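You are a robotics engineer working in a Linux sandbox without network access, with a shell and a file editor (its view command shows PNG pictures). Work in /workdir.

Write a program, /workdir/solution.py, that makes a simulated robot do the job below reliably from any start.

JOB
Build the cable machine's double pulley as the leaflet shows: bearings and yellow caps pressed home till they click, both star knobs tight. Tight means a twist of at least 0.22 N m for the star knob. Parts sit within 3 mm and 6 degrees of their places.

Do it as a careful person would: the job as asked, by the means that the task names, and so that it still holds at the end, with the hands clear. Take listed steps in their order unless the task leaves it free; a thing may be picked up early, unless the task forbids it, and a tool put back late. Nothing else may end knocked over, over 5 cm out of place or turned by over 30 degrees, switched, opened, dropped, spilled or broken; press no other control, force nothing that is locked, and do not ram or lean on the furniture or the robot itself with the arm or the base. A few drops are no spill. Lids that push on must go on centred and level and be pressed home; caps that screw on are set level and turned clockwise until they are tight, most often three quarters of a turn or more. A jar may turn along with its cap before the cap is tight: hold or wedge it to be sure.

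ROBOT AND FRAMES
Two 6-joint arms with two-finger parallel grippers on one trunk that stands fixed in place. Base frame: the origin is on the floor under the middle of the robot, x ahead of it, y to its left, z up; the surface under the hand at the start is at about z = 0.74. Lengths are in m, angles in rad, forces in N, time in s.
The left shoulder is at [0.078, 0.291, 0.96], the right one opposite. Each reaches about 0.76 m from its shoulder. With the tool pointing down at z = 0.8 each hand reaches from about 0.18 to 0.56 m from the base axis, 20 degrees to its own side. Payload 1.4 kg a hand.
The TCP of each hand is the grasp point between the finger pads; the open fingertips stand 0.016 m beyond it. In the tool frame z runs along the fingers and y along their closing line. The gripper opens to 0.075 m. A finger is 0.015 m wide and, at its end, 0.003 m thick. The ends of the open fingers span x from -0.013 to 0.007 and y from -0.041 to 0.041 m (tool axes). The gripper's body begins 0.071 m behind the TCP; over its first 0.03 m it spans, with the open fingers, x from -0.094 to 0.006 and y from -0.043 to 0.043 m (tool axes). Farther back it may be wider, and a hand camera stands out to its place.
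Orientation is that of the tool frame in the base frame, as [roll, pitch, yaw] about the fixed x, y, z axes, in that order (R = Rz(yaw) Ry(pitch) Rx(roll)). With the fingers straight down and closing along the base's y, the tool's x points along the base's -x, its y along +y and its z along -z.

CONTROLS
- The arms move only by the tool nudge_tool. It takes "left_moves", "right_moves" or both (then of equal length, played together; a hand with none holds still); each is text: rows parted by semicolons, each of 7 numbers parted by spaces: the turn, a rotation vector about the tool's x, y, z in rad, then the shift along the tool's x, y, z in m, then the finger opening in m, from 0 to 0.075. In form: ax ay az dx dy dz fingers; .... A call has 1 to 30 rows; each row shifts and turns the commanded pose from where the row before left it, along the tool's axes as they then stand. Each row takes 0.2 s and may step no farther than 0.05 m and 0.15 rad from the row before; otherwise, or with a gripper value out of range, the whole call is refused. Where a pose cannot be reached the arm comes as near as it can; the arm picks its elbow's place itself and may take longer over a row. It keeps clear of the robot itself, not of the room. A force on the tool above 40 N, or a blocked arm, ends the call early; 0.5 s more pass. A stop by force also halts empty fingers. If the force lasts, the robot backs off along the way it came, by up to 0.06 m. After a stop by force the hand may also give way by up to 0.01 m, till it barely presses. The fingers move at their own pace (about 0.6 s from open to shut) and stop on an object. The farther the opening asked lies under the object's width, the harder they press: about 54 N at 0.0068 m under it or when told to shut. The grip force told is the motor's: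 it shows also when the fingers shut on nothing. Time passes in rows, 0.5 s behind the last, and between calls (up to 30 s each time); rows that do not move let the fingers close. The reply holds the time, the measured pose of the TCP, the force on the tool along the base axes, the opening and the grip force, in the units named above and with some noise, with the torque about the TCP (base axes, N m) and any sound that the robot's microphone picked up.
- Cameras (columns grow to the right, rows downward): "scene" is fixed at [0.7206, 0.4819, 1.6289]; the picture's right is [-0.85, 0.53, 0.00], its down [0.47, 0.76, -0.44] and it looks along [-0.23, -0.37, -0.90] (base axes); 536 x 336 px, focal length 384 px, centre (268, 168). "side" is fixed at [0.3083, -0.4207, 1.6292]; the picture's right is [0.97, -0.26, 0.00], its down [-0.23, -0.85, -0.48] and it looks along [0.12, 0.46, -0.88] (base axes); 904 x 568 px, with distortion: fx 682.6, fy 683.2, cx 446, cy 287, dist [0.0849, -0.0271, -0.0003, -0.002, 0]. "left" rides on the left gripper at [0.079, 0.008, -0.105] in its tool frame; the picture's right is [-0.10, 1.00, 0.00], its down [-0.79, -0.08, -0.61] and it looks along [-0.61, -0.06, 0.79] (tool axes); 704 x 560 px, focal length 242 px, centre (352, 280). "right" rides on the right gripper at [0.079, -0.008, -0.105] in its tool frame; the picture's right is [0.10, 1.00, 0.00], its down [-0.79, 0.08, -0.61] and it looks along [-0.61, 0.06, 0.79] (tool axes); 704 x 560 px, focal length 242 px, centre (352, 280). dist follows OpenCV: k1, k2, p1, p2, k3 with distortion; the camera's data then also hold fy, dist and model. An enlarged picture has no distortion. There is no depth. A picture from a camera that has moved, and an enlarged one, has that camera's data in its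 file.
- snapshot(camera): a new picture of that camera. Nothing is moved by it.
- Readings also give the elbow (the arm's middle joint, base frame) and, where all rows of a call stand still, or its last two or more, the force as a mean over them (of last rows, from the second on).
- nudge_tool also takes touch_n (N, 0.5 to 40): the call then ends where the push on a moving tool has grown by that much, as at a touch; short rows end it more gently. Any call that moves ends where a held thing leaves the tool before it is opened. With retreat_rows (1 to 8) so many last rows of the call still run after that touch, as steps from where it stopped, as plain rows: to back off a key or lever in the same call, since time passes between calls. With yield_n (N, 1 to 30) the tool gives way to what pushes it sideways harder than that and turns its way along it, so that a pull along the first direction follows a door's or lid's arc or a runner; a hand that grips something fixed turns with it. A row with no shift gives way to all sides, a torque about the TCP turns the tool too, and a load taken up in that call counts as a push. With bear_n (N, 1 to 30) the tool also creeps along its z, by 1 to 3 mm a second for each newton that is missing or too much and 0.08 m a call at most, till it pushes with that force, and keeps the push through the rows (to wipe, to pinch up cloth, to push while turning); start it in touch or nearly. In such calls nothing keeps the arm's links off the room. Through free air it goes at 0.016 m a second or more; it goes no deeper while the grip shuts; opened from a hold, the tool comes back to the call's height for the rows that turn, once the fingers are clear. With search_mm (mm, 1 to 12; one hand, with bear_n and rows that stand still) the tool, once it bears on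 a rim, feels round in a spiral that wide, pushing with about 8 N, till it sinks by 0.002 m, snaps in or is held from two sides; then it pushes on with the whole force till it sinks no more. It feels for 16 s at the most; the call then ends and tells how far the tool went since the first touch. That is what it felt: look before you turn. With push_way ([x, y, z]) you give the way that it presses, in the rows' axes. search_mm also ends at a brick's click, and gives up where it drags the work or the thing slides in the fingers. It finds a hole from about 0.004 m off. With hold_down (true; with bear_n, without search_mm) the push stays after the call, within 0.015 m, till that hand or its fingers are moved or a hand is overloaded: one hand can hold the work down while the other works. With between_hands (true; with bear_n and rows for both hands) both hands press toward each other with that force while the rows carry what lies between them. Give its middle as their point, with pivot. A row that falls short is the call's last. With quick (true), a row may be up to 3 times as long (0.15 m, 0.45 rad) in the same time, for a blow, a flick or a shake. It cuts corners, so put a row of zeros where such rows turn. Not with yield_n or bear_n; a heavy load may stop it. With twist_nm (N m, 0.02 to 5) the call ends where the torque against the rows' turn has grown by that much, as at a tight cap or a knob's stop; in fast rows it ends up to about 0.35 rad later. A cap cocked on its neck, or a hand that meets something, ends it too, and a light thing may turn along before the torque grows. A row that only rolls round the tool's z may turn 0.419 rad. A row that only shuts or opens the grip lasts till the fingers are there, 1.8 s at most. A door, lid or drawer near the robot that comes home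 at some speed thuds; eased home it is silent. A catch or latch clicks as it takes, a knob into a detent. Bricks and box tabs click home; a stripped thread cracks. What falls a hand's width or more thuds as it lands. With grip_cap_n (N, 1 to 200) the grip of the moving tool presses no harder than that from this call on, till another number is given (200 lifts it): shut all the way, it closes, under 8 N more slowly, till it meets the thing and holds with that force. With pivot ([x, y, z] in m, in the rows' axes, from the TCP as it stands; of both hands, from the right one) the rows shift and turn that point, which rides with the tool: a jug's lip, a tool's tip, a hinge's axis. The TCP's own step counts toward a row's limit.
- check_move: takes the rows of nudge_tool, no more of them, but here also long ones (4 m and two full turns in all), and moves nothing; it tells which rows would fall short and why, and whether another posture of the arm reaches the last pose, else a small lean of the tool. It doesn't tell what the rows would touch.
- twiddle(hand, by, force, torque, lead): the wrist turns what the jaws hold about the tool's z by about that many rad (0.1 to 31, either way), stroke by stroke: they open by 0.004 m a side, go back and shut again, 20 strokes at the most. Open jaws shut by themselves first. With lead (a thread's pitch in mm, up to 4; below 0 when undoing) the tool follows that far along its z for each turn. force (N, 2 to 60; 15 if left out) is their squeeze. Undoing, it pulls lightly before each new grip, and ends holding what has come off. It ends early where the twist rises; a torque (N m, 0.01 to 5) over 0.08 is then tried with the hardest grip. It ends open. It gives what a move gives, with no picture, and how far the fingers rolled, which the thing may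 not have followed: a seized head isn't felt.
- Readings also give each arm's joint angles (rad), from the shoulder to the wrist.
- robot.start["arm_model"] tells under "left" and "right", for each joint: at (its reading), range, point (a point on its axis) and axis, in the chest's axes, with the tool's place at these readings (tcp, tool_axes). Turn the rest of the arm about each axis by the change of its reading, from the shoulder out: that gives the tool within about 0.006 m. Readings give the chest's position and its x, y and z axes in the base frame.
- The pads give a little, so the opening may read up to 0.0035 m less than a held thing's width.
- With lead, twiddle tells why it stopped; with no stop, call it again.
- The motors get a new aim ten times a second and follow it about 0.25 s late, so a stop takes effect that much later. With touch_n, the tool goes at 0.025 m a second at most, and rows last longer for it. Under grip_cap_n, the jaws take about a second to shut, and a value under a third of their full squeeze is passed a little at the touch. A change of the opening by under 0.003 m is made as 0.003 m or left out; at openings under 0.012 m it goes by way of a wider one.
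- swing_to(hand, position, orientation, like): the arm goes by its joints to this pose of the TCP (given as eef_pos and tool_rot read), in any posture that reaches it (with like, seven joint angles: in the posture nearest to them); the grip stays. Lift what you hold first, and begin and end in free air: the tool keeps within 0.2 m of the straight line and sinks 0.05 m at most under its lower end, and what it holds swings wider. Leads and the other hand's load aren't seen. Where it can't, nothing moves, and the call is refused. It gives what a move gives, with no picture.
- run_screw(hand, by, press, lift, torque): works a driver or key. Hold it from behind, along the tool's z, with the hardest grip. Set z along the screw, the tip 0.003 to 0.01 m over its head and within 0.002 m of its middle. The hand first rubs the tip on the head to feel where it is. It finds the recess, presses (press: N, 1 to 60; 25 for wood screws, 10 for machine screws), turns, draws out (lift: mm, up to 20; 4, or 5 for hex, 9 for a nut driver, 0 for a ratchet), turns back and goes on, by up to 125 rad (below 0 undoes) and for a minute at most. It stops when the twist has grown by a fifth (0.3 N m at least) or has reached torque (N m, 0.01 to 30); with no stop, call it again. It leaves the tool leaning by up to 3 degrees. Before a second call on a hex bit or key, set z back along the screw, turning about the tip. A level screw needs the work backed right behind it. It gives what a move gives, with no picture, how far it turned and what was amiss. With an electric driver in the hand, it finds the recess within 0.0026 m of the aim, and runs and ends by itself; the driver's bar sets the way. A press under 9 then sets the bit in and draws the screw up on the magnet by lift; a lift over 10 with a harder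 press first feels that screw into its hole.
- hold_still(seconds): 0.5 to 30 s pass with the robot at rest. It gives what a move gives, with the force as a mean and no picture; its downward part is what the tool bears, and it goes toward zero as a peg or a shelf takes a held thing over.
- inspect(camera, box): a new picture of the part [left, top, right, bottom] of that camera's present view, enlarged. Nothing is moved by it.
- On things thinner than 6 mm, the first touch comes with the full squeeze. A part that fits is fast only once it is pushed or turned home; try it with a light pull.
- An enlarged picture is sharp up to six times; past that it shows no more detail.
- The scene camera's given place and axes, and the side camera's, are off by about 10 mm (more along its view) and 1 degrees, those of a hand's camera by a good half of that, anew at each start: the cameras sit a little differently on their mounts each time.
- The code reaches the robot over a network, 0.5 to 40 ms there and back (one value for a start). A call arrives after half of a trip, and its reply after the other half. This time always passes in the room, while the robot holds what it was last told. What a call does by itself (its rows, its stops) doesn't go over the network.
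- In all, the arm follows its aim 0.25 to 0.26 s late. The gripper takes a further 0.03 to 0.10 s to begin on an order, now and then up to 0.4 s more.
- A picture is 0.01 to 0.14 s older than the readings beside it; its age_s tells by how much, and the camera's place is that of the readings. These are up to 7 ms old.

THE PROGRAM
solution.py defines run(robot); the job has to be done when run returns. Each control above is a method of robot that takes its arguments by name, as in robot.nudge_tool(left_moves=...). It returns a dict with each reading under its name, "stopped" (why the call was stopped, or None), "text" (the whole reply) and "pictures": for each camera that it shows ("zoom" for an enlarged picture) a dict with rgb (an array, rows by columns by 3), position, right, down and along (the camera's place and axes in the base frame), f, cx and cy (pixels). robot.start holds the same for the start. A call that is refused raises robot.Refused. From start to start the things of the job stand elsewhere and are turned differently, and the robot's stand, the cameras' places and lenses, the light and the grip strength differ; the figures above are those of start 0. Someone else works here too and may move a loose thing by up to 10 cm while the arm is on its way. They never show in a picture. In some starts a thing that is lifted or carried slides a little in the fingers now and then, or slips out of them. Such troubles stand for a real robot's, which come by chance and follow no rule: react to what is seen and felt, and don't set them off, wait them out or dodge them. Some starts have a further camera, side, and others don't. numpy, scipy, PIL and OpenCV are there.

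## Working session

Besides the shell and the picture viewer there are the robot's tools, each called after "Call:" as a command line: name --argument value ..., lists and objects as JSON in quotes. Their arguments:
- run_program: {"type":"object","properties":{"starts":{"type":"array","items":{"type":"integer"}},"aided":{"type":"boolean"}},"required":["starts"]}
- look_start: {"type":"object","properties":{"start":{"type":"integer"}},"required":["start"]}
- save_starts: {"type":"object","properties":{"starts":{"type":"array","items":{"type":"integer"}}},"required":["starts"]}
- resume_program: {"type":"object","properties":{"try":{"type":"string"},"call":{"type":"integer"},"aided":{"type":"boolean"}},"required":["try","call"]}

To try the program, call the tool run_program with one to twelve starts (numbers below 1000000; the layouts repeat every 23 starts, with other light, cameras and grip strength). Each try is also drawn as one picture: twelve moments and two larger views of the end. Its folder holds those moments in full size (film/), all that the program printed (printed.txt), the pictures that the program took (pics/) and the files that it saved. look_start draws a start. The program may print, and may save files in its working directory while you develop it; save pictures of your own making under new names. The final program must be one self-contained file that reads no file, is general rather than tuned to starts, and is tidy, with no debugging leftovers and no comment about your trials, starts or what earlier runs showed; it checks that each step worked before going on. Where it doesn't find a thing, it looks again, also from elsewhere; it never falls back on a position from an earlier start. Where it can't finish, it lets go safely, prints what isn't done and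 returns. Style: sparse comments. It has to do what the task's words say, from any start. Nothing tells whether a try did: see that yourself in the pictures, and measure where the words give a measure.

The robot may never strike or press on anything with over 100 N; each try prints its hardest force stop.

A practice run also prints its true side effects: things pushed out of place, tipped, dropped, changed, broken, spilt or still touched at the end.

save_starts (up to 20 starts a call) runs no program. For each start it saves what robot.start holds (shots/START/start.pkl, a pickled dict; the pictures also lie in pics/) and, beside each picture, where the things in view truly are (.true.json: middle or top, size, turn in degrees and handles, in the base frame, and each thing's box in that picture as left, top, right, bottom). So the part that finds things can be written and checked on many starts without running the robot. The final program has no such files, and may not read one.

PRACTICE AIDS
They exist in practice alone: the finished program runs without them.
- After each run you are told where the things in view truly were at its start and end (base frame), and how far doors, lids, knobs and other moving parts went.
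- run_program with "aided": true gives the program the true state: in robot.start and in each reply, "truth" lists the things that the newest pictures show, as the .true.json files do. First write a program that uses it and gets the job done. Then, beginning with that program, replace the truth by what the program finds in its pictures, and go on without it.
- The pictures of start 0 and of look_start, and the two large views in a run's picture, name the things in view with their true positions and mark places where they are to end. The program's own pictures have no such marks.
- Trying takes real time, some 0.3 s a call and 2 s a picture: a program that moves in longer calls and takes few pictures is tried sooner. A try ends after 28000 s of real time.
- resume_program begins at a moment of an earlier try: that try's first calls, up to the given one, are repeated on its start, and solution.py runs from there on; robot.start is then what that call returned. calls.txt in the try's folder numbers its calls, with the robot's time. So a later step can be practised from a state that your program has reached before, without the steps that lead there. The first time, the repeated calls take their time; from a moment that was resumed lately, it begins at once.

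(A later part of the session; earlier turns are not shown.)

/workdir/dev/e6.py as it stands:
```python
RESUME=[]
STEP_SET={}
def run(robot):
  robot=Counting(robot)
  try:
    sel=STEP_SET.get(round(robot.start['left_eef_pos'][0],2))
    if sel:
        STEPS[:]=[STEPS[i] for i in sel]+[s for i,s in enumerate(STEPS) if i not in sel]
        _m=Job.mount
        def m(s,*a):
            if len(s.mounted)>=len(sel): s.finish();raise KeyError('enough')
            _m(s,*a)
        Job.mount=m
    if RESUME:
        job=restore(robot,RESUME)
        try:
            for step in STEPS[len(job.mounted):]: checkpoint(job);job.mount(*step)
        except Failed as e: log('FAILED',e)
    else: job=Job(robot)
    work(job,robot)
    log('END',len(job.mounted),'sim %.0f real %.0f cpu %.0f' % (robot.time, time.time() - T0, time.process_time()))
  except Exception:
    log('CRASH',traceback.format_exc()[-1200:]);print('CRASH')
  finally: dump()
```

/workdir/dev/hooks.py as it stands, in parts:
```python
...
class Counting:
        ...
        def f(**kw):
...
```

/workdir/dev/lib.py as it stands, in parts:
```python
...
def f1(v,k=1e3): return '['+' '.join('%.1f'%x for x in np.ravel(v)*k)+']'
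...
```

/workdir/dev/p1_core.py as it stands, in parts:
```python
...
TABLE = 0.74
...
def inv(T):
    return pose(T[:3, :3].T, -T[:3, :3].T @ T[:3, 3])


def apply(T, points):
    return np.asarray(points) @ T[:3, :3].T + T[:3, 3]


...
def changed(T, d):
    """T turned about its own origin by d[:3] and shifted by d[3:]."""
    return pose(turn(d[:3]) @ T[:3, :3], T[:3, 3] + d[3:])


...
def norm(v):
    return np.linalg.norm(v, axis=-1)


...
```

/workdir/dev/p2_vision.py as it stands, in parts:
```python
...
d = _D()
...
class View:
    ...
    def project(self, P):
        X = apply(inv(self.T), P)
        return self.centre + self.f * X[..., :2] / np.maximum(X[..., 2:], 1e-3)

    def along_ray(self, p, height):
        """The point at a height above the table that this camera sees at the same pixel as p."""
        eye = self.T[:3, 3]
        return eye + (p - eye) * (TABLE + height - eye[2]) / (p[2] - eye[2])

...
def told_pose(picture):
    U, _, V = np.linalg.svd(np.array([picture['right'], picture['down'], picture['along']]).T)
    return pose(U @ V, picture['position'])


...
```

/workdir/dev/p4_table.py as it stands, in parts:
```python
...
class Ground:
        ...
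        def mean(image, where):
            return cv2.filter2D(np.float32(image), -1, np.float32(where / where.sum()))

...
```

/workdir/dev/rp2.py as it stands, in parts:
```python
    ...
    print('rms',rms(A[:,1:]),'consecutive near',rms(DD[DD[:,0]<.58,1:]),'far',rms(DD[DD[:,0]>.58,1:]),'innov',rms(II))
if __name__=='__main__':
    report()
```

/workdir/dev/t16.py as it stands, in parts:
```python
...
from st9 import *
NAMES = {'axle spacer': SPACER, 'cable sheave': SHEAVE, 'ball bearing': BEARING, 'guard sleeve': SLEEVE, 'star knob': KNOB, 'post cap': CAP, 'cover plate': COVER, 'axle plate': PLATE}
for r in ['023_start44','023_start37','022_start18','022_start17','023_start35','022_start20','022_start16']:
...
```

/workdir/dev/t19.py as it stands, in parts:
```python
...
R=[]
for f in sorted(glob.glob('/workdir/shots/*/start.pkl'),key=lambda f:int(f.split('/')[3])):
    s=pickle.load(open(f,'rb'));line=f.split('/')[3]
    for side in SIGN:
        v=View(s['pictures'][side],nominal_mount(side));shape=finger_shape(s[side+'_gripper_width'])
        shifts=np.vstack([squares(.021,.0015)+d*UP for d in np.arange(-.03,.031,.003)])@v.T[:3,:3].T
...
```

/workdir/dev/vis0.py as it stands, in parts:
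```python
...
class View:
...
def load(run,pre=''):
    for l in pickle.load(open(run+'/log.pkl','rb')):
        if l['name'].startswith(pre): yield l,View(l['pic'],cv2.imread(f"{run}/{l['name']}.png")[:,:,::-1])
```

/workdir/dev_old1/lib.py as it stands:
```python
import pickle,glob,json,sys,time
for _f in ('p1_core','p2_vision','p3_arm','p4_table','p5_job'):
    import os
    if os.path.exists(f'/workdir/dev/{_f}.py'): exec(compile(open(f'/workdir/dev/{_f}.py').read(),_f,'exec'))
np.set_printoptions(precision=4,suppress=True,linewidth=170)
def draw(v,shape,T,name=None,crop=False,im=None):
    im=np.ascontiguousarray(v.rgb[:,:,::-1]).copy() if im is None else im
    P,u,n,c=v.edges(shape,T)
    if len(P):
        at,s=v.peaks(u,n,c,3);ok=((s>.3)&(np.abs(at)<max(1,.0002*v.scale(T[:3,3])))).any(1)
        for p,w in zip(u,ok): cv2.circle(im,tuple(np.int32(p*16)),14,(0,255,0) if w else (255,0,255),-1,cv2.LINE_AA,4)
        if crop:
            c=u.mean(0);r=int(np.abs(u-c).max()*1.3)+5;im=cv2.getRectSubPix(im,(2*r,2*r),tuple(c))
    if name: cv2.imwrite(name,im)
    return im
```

View /workdir/pics/m.png

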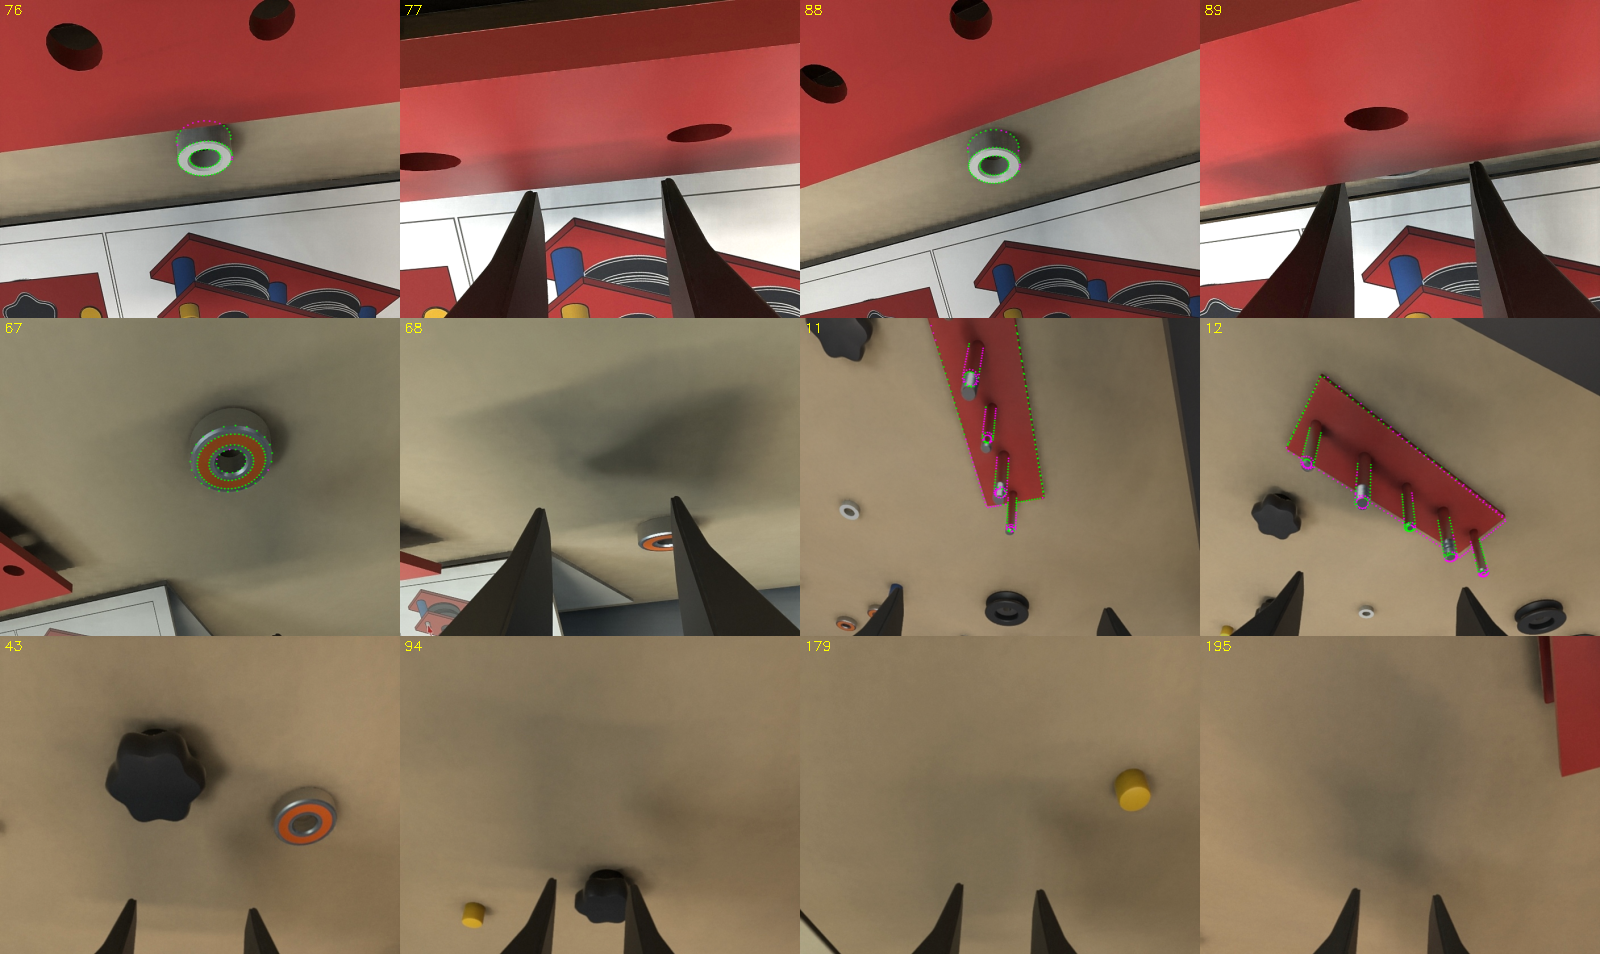

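View /workdir/pics/m2.png

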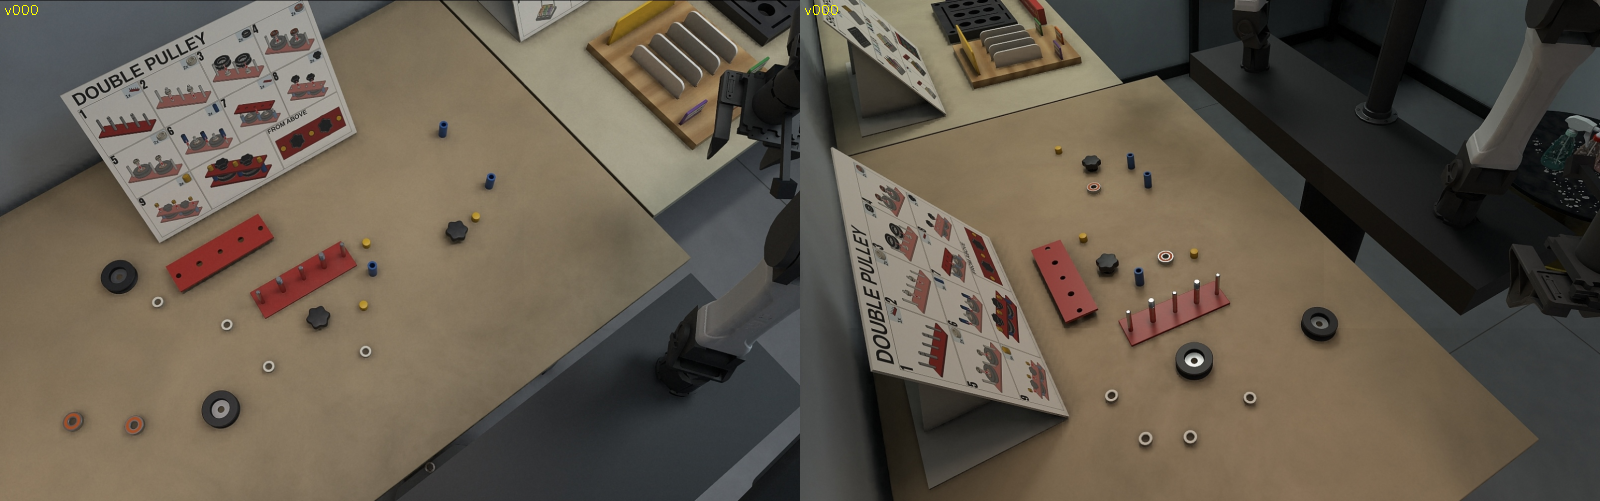

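```bash
cd /workdir/dev; cat > t20.py <<'E'
from lib import *
from scipy.optimize import least_squares
def true_cam(n):
    s=pickle.load(open(f'/workdir/shots/{n}/start.pkl','rb'));d=json.load(open(f'/workdir/shots/{n}/pics/000_scene.true.json'));d=d if isinstance(d,list) else d['things']
    p=s['pictures']['scene'];v=View(p,told_pose(p));T0=v.T
    small=[t for t in d if 'plate' not in t['name']];P=np.array([t['centre'] for t in small]);U=np.array([np.reshape(t['box'],(2,2)).mean(0)-.5 for t in small])
    def res(x): v.T=changed(T0,x);return np.r_[(v.project(P)-U).ravel()/.5,x/np.r_[[.02]*3,[.012]*3]]
    x=least_squares(res,np.zeros(6),loss='soft_l1',x_scale=.01).x
    return T0,changed(T0,x),x,P,np.array([t['centre'] for t in d if t['name']=='axle plate'] or [P[0]])[0],v
if __name__=='__main__':
  X=[];W=[]
  for n in sorted(int(f.split('/')[3]) for f in glob.glob('/workdir/shots/*/start.pkl')):
    T0,T,x,P,pl,v=true_cam(n);v.T=T0
    back=lambda p:v.along_ray(apply(T0@inv(T),p),p[2]-TABLE)-p
    e=np.array([back(p) for p in P]);X.append(x);W.append((n,round(norm(back(pl))*1e3),round(norm(e-back(pl)).max()*1e3)))
  print(W);print(f1(np.std(X,0)))
E
python3 t20.py
```

```text
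Traceback (most recent call last):
  File "/workdir/dev/t20.py", line 13, in <module>
    T0,T,x,P,pl,v=true_cam(n);v.T=T0
                  ~~~~~~~~^^^
  File "/workdir/dev/t20.py", line 6, in true_cam
    small=[t for t in d if 'plate' not in t['name']];P=np.array([t['centre'] for t in small]);U=np.array([np.reshape(t['box'],(2,2)).mean(0)-.5 for t in small])
                                                                                                                     ~^^^^^^^
KeyError: 'box'
```

```bash
cd /workdir/dev; wc -l p*.py hooks.py e6.py; cat p1_core.py p2_vision.py
```

```text
   184 p1_core.py
   332 p2_vision.py
   277 p3_arm.py
   264 p4_table.py
   901 p5_job.py
    21 plot.py
    78 hooks.py
    24 e6.py
  2081 total
"""Builds the cable machine's double pulley with two soft arms and their hand cameras."""
from collections import Counter
from itertools import product

import cv2
import numpy as np
from scipy.spatial import cKDTree
from scipy.spatial.transform import Rotation

MM = 0.001
TABLE = 0.74
UP = np.array([0.0, 0.0, 1.0])


class Failed(Exception):
    """A step did not work."""


class Unseen(Failed):
    """The axle plate is not where it is looked for."""


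# ---------------------------------------------------------------- geometry

def rx(a):
    c, s = np.cos(a), np.sin(a)
    return np.array([[1, 0, 0], [0, c, -s], [0, s, c]])


def ry(a):
    c, s = np.cos(a), np.sin(a)
    return np.array([[c, 0, s], [0, 1, 0], [-s, 0, c]])


def rz(a):
    c, s = np.cos(a), np.sin(a)
    return np.array([[c, -s, 0], [s, c, 0], [0, 0, 1]])


def turn(w):
    return Rotation.from_rotvec(w).as_matrix()


def rotvec(R):
    return Rotation.from_matrix(R).as_rotvec()


def pose(R=np.eye(3), p=(0, 0, 0)):
    T = np.eye(4)
    T[:3, :3], T[:3, 3] = R, p
    return T


def inv(T):
    return pose(T[:3, :3].T, -T[:3, :3].T @ T[:3, 3])


def apply(T, points):
    return np.asarray(points) @ T[:3, :3].T + T[:3, 3]


def shifted(T, by):
    return pose(T[:3, :3], T[:3, 3] + by)


def changed(T, d):
    """T turned about its own origin by d[:3] and shifted by d[3:]."""
    return pose(turn(d[:3]) @ T[:3, :3], T[:3, 3] + d[3:])


def change(T, since):
    return np.r_[rotvec(T[:3, :3] @ since[:3, :3].T), T[:3, 3] - since[:3, 3]]


def on_table(x, y, yaw=0.0, height=0.0):
    return pose(rz(yaw), (x, y, TABLE + height))


def heading(T):
    return np.arctan2(T[1, 0], T[0, 0])


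def wrap(a, period=2 * np.pi):
    return (a + period / 2) % period - period / 2


def norm(v):
    return np.linalg.norm(v, axis=-1)


# ---------------------------------------------------------------- kinematics

SIGN = {'left': 1, 'right': -1}
SHOULDER = {side: np.array([0.06, 0.3 * s, 0.96]) for side, s in SIGN.items()}
DOWN = np.diag([-1.0, 1.0, -1.0])
Q_LOW = np.array([-2.2, -1.2, 0.42, -1.47, 0.2, -1.99])
Q_HIGH = np.array([2.2, 1.95, 2.9, 1.47, 2.94, 1.99])


def chain(side, q):
    """The tool's pose, and a point and the direction of each joint axis."""
    s = SIGN[side]
    A = rz(-s * q[0])
    upper = SHOULDER[side] + A @ [0.02, 0, 0]
    elbow = upper + A @ ry(q[1]) @ [0, 0, 0.264]
    fore = elbow + A @ ry(q[1] + q[2] - np.pi / 2) @ [0.245, 0, 0.06]
    B = A @ ry(q[1] + q[2] + q[3] - np.pi)
    wrist = fore + B @ [0, 0, -0.074]
    C = B @ rx(s * (q[4] - np.pi / 2))
    R = C @ rz(s * q[5]) @ DOWN
    points = np.array([SHOULDER[side], upper, elbow, fore, wrist, wrist])
    axes = np.array([-s * UP, A[:, 1], A[:, 1], A[:, 1], s * B[:, 0], s * C[:, 2]])
    return pose(R, wrist + R @ [0.044, 0, 0.1663]), points, axes


def fk(side, q):
    return chain(side, q)[0]


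def jacobian(side, q, point=(0, 0, 0)):
    """Turn and shift of a point of the tool for each joint."""
    T, points, axes = chain(side, q)
    return np.c_[axes, np.cross(axes, apply(T, point) - points)].T


def ik(side, T):
    s = SIGN[side]
    W = apply(T, [-0.044, 0, -0.1663]) - SHOULDER[side]
    azimuth = np.arctan2(W[1], W[0])
    M = rz(-azimuth) @ T[:3, :3] @ DOWN
    pitch = np.arctan2(M[0, 2], M[2, 2])
    r = np.hypot(W[0], W[1]) - 0.02 + 0.074 * np.sin(pitch)
    z = W[2] + 0.074 * np.cos(pitch)
    a, b = 0.264, np.hypot(0.245, 0.06)
    cosine = (r * r + z * z - a * a - b * b) / (2 * a * b)
    if abs(cosine) > 1:
        return None
    bend = np.arccos(cosine)
    upper = np.arctan2(r, z) - np.arctan2(b * np.sin(bend), a + b * cosine)
    elbow = bend + np.arctan2(0.06, 0.245)
    return np.array([-s * azimuth, upper, elbow, pitch - upper - elbow + np.pi,
                     np.pi / 2 - s * np.arcsin(np.clip(M[1, 2], -1, 1)), s * np.arctan2(M[1, 0], M[1, 1])])


def gravity_load(side, q):
    """Rough torque of the arm's own weight on each joint."""
    T, points, axes = chain(side, q)
    masses = ((1.2, (points[1] + points[2]) / 2, 2), (0.9, (points[2] + points[3]) / 2, 3),
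              (0.45, points[3], 3), (0.8, apply(T, [-0.04, 0, -0.12]), 6))
    load = np.zeros(6)
    for mass, at, n in masses:
        lever = at - points[:n]
        load[:n] += 9.81 * mass * (axes[:n, 1] * lever[:, 0] - axes[:n, 0] * lever[:, 1])
    return load


def facing(yaw, tilt, roll=0.0):
    """Tool axes: fingers down, their tips swung toward yaw by tilt, closing across it."""
    return rz(yaw) @ rx(roll) @ ry(-tilt) @ DOWN


def bearing_from(side, p):
    return np.arctan2(p[1] - SHOULDER[side][1], p[0] - SHOULDER[side][0])


def nominal_mount(side):
    s = SIGN[side]
    return pose(rz(0.098 * s) @ ry(-0.6587) @ rz(np.pi / 2), (0.0792, 0.0077 * s, -0.105))


# ---------------------------------------------------------------- the hand's shape

TIP = np.array([0.006, 0.0, 0.016])


def hand_distance(P, opening):
    """Lower bound of the distance from points (tool axes) to fingers and gripper body."""
    x, y, back = P[..., 0], np.abs(P[..., 1]), TIP[2] - P[..., 2]
    out = y - opening / 2
    thick = np.minimum(0.003 + np.maximum(0.16 * back, 0.42 * (back - 0.0135)), 0.024)
    finger = np.maximum.reduce([-back, back - 0.09, x - 0.0065, (-0.0045 - 0.86 * back - x) * 0.76,
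                                -out, (out - thick) * 0.92])
    body = np.maximum.reduce([0.087 - back, back - 0.26, x - 0.0065, -0.094 - x, y - 0.046])
    return np.minimum(finger, body)


# ---------------------------------------------------------------- edge models
# An edge sample is a row: point, tangent, outward normal, and how the colour differs inside from outside.
# A shape gives its edge samples as seen from an eye, and the solids that hide what lies behind them.

ANY, LIGHT, DARK = (0, 0, 0), (1, 0, 0), (-1, 0, 0)
RED, LIT_RED, ORANGE = (0, 1, 0), (0.7, 0.7, 0), (0, 0.7, 0.7)
YELLOW, BLUE, BLEACHED = (0, 0, 1), (-0.6, -0.5, -0.6), (0.5, -0.6, -0.6)


def line(a, b, normal, colour, n):
    a, b = np.array(a, float), np.array(b, float)
    points = a + (b - a) * (np.arange(n)[:, None] + 0.5) / n
    return np.c_[points, np.tile(np.r_[(b - a) / norm(b - a), normal, colour], (n, 1))]


def rim(eye, r, z, colour, n=32, chamfer=0.0, sense=1, x=0.0, lobe=0.0):
    """A circular edge; of a chamfer, the outermost edge that the eye sees."""
    a = (np.arange(n) + 0.5) * 2 * np.pi / n
    radial, along = np.c_[np.cos(a), np.sin(a), 0 * a], np.c_[-np.sin(a), np.cos(a), 0 * a]
    radius = (r + lobe * np.cos(6 * a))[:, None]
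    points = [x, 0, z] + radius * radial
    tangent = radius * along - 6 * lobe * np.sin(6 * a)[:, None] * radial
    seen = np.sum((sense * radial + UP) * (eye - points), axis=1) > 0
    points -= chamfer * np.where(seen[:, None], UP, sense * radial)
    return np.c_[points, tangent / norm(tangent)[:, None], sense * radial, np.tile(colour, (n, 1))]


def flanks(eye, r, z0, z1, colour, n, x=0.0):
    toward = np.arctan2(eye[1], eye[0] - x)
    spread = np.arccos(min(1.0, r / (np.hypot(eye[0] - x, eye[1]) + 1e-9)))
    normals = [np.array([np.cos(a), np.sin(a), 0]) for a in (toward - spread, toward + spread)]
    return np.vstack([line([x, 0, z0] + r * out, [x, 0, z1] + r * out, out, colour, n) for out in normals])


def tube(bore, r, z0, z1, chamfer=0.0, x=0.0, lobe=0.0):
    def contains(P, margin):
        hit = (P[..., 2] > z0 - margin) & (P[..., 2] < z1 + margin) & (np.abs(P[..., 1]) < r + lobe + margin)
        dx, dy, z = (P[hit] - [x, 0, 0]).T
        cut = np.maximum(0, z - z1 + chamfer) - margin
        radius = np.hypot(dx, dy)
        hit[hit] = (radius < r - cut + (lobe and lobe * np.cos(6 * np.arctan2(dy, dx)))) & ((radius > bore + cut) | (bore == 0))
        return hit
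    return [contains]


def board(thick, holes):
    def contains(P, margin):
        hit = (np.abs(P - [0, 0, thick / 2]) < np.array([HALF_LENGTH, HALF_WIDTH, thick / 2]) + margin).all(-1)
        for x, r in holes:
            hit[hit] = np.hypot(P[hit][:, 0] - x, P[hit][:, 1]) > r - margin
        return hit
    return [contains]


def slab(eye, thick, n):
    corners = np.array([[1, 1], [-1, 1], [-1, -1], [1, -1]]) * [HALF_LENGTH, HALF_WIDTH]
    edges = []
    for i, count in enumerate((n, n // 2, n, n // 2)):
        a, b = corners[i], corners[(i + 1) % 4]
        normal = np.r_[(a + b) / norm(a + b), 0]
        near = (eye[:2] - a) @ normal[:2] > 0
        edges.append(line([*a, thick], [*b, thick], normal, LIT_RED if near else RED, count))
        if near:
            edges.append(line([*a, 0], [*b, 0], normal, RED, count // 2))
    return edges


HALF_LENGTH, HALF_WIDTH = 92 * MM, 27.85 * MM
AXLES, POSTS = (-41 * MM, 41 * MM), (-81 * MM, 0.0, 81 * MM)
AXLE_TOP, POST_TOP, PLATE_TOP, COVER_SEAT = 59.4 * MM, 54.4 * MM, 3.95 * MM, 39 * MM
D = dict(sp_r=9.5, sp_h=8., sp_c=.72, sp_b=5.34, sp_bc=1.,
         be_r=15., be_h=9., be_c=.9, be_o=12.5, be_i=8.16, be_z=8.96, be_b=5.42, be_bc=1.,
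         sh_r=29., sh_h=18., sh_c=1.1, sh_p=15.39, sh_pc=.87, sh_f=8.87, sh_b=5.38, sh_z=.86,
         sl_r=8., sl_h=35., sl_c=.89, sl_b=4.36, sl_bc=1.06,
         ca_r=7.5, ca_h=14., ca_c=.3, ca_r0=7.5, ca_z=.1,
         kn_t=16.8, kn_tl=1.61, kn_h=24., kn_b=18.06, kn_bl=1.78, kn_z=12.64, kn_u=11.42,
         co_h=5., co_a=5.5, co_p=4.5, co_c=.3)
class _D:
    def __getattr__(s, k): return D[k] * MM
d = _D()


def post_shape(x):
    r, top, chamfer = (4.87 * MM, AXLE_TOP, 0.94 * MM) if x in AXLES else (3.87 * MM, POST_TOP, 1.25 * MM)
    return lambda eye: ([flanks(eye, r, 0.01, top - 0.003, ANY, 12, x), rim(eye, r - chamfer, top, ANY, 20, x=x),
                         rim(eye, r, top - chamfer, ANY, 16, x=x)], tube(0, r, 0, top, chamfer, x))


def plate_shape(eye):
    posts = [post_shape(x)(eye) for x in POSTS + AXLES]
    return slab(eye, PLATE_TOP, 44) + sum((edges for edges, _ in posts), []), sum((solids for _, solids in posts), [])


def cover_shape(eye):
    holes = [(x, d.co_a) for x in AXLES] + [(x, d.co_p) for x in POSTS]
    return slab(eye, d.co_h, 44) + [rim(eye, r, d.co_h, LIT_RED, 20, d.co_c, -1, x) for x, r in holes], board(d.co_h, holes)


def spacer_shape(eye):
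    return ([rim(eye, d.sp_r, d.sp_h, ANY, 48, d.sp_c), rim(eye, d.sp_b, d.sp_h, LIGHT, 32, d.sp_bc, -1),
             rim(eye, d.sp_r, 0.4 * MM, ANY, 32)], tube(d.sp_b, d.sp_r, 0, d.sp_h, d.sp_bc))


def bearing_shape(eye):
    return ([rim(eye, d.be_o, d.be_z, ORANGE, 56), rim(eye, d.be_i, d.be_z, ORANGE, 36, sense=-1),
             rim(eye, d.be_r, d.be_h, ANY, 24, d.be_c), rim(eye, d.be_b, d.be_h, ANY, 16, d.be_bc, -1)],
            tube(d.be_b, d.be_r, 0, d.be_h, d.be_c))


def sheave_shape(eye):
    return ([rim(eye, d.sh_r, d.sh_h, DARK, 56, d.sh_c), rim(eye, d.sh_r, d.sh_z, DARK, 48),
             rim(eye, d.sh_p, d.sh_h, ANY, 36, d.sh_pc, -1), rim(eye, d.sh_p - .0004, d.sh_f, LIGHT, 36),
             rim(eye, d.sh_b, d.sh_f, ANY, 20, sense=-1)],
            tube(d.sh_p, d.sh_r, 0, d.sh_h, d.sh_c) + tube(d.sh_b, d.sh_r, 0, d.sh_f))


def sleeve_shape(eye):
    return ([rim(eye, d.sl_r, d.sl_h, ANY, 36, d.sl_c), rim(eye, d.sl_b, d.sl_h, LIGHT, 24, d.sl_bc, -1),
             rim(eye, d.sl_r, 0.3 * MM, BLUE, 36), flanks(eye, d.sl_r, 1 * MM, 33 * MM, BLUE, 16)],
            tube(d.sl_b, d.sl_r, 0, d.sl_h, d.sl_c))


def cap_shape(eye):
    return ([rim(eye, 6.9 * MM, 13.7 * MM, ANY, 36), rim(eye, 7.5 * MM, 0.35 * MM, YELLOW, 56),
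             flanks(eye, 7.5 * MM, 1 * MM, 13 * MM, YELLOW, 12)], tube(0, 7.5 * MM, 0, 13.7 * MM, 0.6 * MM))


def knob_shape(eye):
    return ([rim(eye, d.kn_t, d.kn_h, ANY, 72, lobe=d.kn_tl), rim(eye, d.kn_b, d.kn_z, DARK, 72, lobe=d.kn_bl),
             rim(eye, d.kn_u, 0, DARK, 24)],
            tube(0, d.kn_b, d.kn_z, d.kn_h, d.kn_b - d.kn_t + .0003, lobe=d.kn_bl) + tube(0, d.kn_u, 0, d.kn_z))


LEAFLET_TOP = np.array([0.15, 0, 0.259])


def leaflet_shape(_eye):
    side = np.array([0, 0.208, 0])
    return [line(-side, side, (-0.5, 0, -0.87), BLEACHED, 60)] + [
        line(s * side, s * side + LEAFLET_TOP, (0, s, 0), ANY, 30) for s in (-1, 1)], []


def finger_shape(opening):
    def shape(_eye):
        edges = []
        for s in (-1, 1):
            for a, b, normal, n in (((6.23, 2.99, 14), (6.12, 6.32, -4), (0, s, 0), 14),
                                    ((6.2, 7.03, -10), (6.23, 14.54, -28), (0, s, 0), 14),
                                    ((5.92, 1.2, 16), (5.92, 2.2, 16), (0, 0, 1), 5),
                                    ((4, 0, 15.54), (-4, 0, 15.5), (0, -s, 0), 10),
                                    ((-6.78, 0, 13.5), (-23.48, 0.1, -6), (0, -s, 0), 14)):
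                a, b = ((np.array(p) * MM + [0, opening / 2, 0]) * [1, s, 1] for p in (a, b))
                edges.append(line(a, b, normal, DARK, n))
        return edges, []
    return shape


def inside(P, solids, margin):
    hit = np.zeros(P.shape[:-1], bool)
    for contains in solids:
        hit |= contains(P, margin)
    return hit


# ---------------------------------------------------------------- pictures

RAY = np.r_[np.arange(0.6, 4, 0.7), np.arange(4, 30, 1.5), np.arange(30, 120, 3)] * MM


def sample(image, u):
    u = u.astype(np.float32)
    return cv2.remap(image, u[..., 0], u[..., 1], cv2.INTER_LINEAR, borderMode=cv2.BORDER_REPLICATE)


class Match:
    """A fitted pose with its information matrix and the share of edges found."""

    def __init__(self, T, information=np.zeros((6, 6)), quality=0.0, count=0):
        self.T, self.information, self.quality, self.count = T, information, quality, count

    def merit(self):
        return self.quality * np.sqrt(self.count)


class View:
    """One picture with its camera's pose, and what is known to stand in the way."""

    def __init__(self, picture, T):
        self.rgb, self.f, self.T = picture['rgb'], picture['f'], T
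        self.centre = np.array([picture['cx'], picture['cy']]) - 0.5
        self.size = np.array(self.rgb.shape[1::-1])
        self.hand, self.screens = None, []
        r, g, b = cv2.split(cv2.GaussianBlur(self.rgb.astype(np.float32), (0, 0), 0.7))
        self.features = cv2.merge([(r + g + b) / 3, 1.2 * (r - g), 1.2 * (g - b)])

    def project(self, P):
        X = apply(inv(self.T), P)
        return self.centre + self.f * X[..., :2] / np.maximum(X[..., 2:], 1e-3)

    def along_ray(self, p, height):
        """The point at a height above the table that this camera sees at the same pixel as p."""
        eye = self.T[:3, 3]
        return eye + (p - eye) * (TABLE + height - eye[2]) / (p[2] - eye[2])

    def scale(self, p):
        """Pixels to a metre at p."""
        return self.f / max(apply(inv(self.T), p)[2], 0.03)

    def shows(self, P, border=3):
        u = self.project(P)
        return (apply(inv(self.T), P)[..., 2] > 0.02) & ((u > border) & (u < self.size - 1 - border)).all(-1)

    def rays(self, P):
        way = self.T[:3, 3] - P
        return P[:, None] + RAY[:, None] * (way / norm(way)[:, None])[:, None]

    def screened(self, rays):
        hit = np.zeros(len(rays), bool)
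        if self.hand is not None:
            tool, opening = self.hand
            way = rays[:, 0] - self.T[:3, 3]
            steps = np.arange(0.05, 0.16, 0.003)
            near_eye = self.T[:3, 3] + steps[:, None] * (way / norm(way)[:, None])[:, None]
            hit |= (hand_distance(apply(inv(tool), rays), opening) < np.minimum(0.03 * RAY, MM)).any(1)
            hit |= ((hand_distance(apply(inv(tool), near_eye), opening) < MM) & (steps < norm(way)[:, None] - 0.1)).any(1)
        for T, solids in self.screens:
            hit |= inside(apply(inv(T), rays), solids, 0.3 * MM).any(1)
        return hit

    def edges(self, shape, T):
        """The visible edge samples: points, their pixels, their normals in the picture, their colours."""
        edges, solids = shape(inv(T)[:3] @ self.T[:, 3])
        E = np.vstack(edges)
        E = E[self.shows(apply(T, E[:, :3]))]
        rays = self.rays(apply(T, E[:, :3]))
        E = E[~(inside(apply(inv(T), rays), solids, -0.25 * MM).any(1) | self.screened(rays))]
        u, ahead, out = (self.project(apply(T, E[:, :3] + 1e-4 * w)) for w in (0, E[:, 3:6], E[:, 6:9]))
        n = (ahead - u)[:, ::-1] * [1, -1]
        n *= (np.where(np.sum(n * (out - u), axis=1) < 0, -1, 1) / (norm(n) + 1e-12))[:, None]
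        return E[:, :3], u, n, E[:, 9:]

    def blurred(self, sigma):
        return self.features if sigma < 0.9 else cv2.GaussianBlur(self.features, (0, 0), sigma)

    @staticmethod
    def strength(step, brightness, colours):
        """How much a colour step looks like the expected edge."""
        signed = np.maximum(np.einsum('ijk,ik->ij', step, colours), 0)
        contrast = np.where(colours.any(1)[:, None], signed, norm(step)) / (brightness + 20)
        return np.sqrt(np.clip((contrast - 0.025) / 0.1, 0, None))

    def search(self, shape, T, shifts, step):
        """Scores the shape at T moved by each of the shifts, which lie a step apart."""
        P, _, n, colours = self.edges(shape, T)
        if len(P) < 10:
            return np.zeros(len(shifts))
        gap = max(1.0, 0.6 * step * self.scale(T[:3, 3]))
        image = self.blurred(gap * 0.8)
        u = self.project(apply(T, P)[:, None] + shifts)
        a, b = sample(image, u - gap * n[:, None]), sample(image, u + gap * n[:, None])
        found = self.strength(a - b, (a[..., 0] + b[..., 0]) / 2, colours)
        return np.mean(np.minimum(found, 1.5) * ((u > 0) & (u < self.size - 1)).all(-1), axis=0)

    def peaks(self, u, n, colours, reach):
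        """Candidate edges along each normal: their offsets in pixels and their strengths."""
        step = max(1.0, reach / 14)
        along = np.arange(-reach - 2 * step, reach + 2.5 * step, step)
        image, across = self.blurred(0.6 * step), n[:, ::-1] * [-1, 1]
        profile = sum(sample(image, (u + k * across)[:, None] + along[:, None] * n[:, None]) for k in (-1.5, 0, 1.5)) / 3
        s = self.strength(profile[:, :-2] - profile[:, 2:], profile[:, 1:-1, 0], colours) ** 2
        a, b, c = s[:, :-2], s[:, 1:-1], s[:, 2:]
        at = along[2:-2] + step * np.clip(0.5 * (a - c) / np.minimum(a - 2 * b + c, -1e-9), -0.5, 0.5)
        return at, np.where((b >= a) & (b > c), np.sqrt(b), 0)

    def fit(self, shape, T, sigma, reaches, prior=None, slack=0.2 * MM):
        """Pulls the shape onto the picture's edges; sigma tells how far its pose may stray from the prior."""
        prior = T if prior is None else prior
        stiffness = np.diag(np.array(sigma, float) ** -2)
        for reach in reaches:
            P, u, n, colours = self.edges(shape, T)
            if len(P) < 12:
                return Match(T)
            reach = max(3.0, reach * self.scale(apply(T, P).mean(0)))
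            at, strength = self.peaks(u, n, colours, reach)
            rows = np.arange(len(P))
            for spread in np.geomspace(0.6 * reach, max(0.8, 0.2 * reach), 5):
                X = apply(T, P)
                moved = np.sum((self.project(X) - u) * n, axis=1)
                best = np.argmax(np.minimum(strength, 1.6) * np.exp(-0.5 * ((at - moved[:, None]) / spread) ** 2), axis=1)
                error, found = at[rows, best] - moved, strength[rows, best]
                weight = np.minimum(found, 1) / (1 + (error / (0.6 * spread)) ** 2) ** 2 / (2 * spread) ** 2
                C = apply(inv(self.T), X)
                G = self.f / C[:, 2:] * np.c_[n, -np.sum(n * C[:, :2], axis=1) / C[:, 2]] @ self.T[:3, :3].T
                J = np.c_[np.cross(X - T[:3, 3], G), G]
                information = J.T @ (J * weight[:, None])
                T = changed(T, np.linalg.solve(information + stiffness, J.T @ (weight * error) - stiffness @ change(T, prior)))
        good = (np.abs(error) < max(1.0, slack * self.scale(T[:3, 3]))) & (found > 0.3)
        return Match(T, information, good.mean(), good.sum())


def told_pose(picture):
    U, _, V = np.linalg.svd(np.array([picture['right'], picture['down'], picture['along']]).T)
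    return pose(U @ V, picture['position'])


def photograph(robot, camera, T, at=None, zoom=1.0):
    """A view from the camera that stands at T, enlarged round a point."""
    if zoom <= 1:
        return View(robot.snapshot(camera=camera)['pictures'][camera], T)
    lens = robot.start['pictures'][camera]
    size, X = np.array(lens['rgb'].shape[1::-1]), apply(inv(T), at)
    half = np.round(size / 2 / zoom)
    middle = np.round(np.clip([lens['cx'], lens['cy']] + lens['f'] * X[:2] / max(X[2], 0.01), half, size - half))
    box = [int(v) for v in (*(middle - half), *(middle + half))]
    return View(robot.inspect(camera=camera, box=box)['pictures']['zoom'], T)


def panorama(robot, camera, T, n):
    """The camera's whole view, put together from n by n enlarged pictures."""
    lens = robot.start['pictures'][camera]
    size = np.array(lens['rgb'].shape[1::-1])
    rgb, centre = np.zeros((*size[::-1] * n, 3), np.uint8), n * np.array([lens['cx'], lens['cy']])
    tile = size // n + 4
    for i, j in np.ndindex(n, n):
        corner = (size - tile) * [i, j] // (n - 1)
        picture = robot.inspect(camera=camera, box=[int(v) for v in (*corner, *(corner + tile))])['pictures']['zoom']
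        scale = n * lens['f'] / picture['f']
        M = np.c_[scale * np.eye(2), centre - 0.5 - scale * (np.array([picture['cx'], picture['cy']]) - 0.5)]
        cv2.warpAffine(picture['rgb'], M, rgb.shape[1::-1], rgb, borderMode=cv2.BORDER_TRANSPARENT)
    return View({'rgb': rgb, 'f': n * lens['f'], 'cx': centre[0], 'cy': centre[1]}, T)
```

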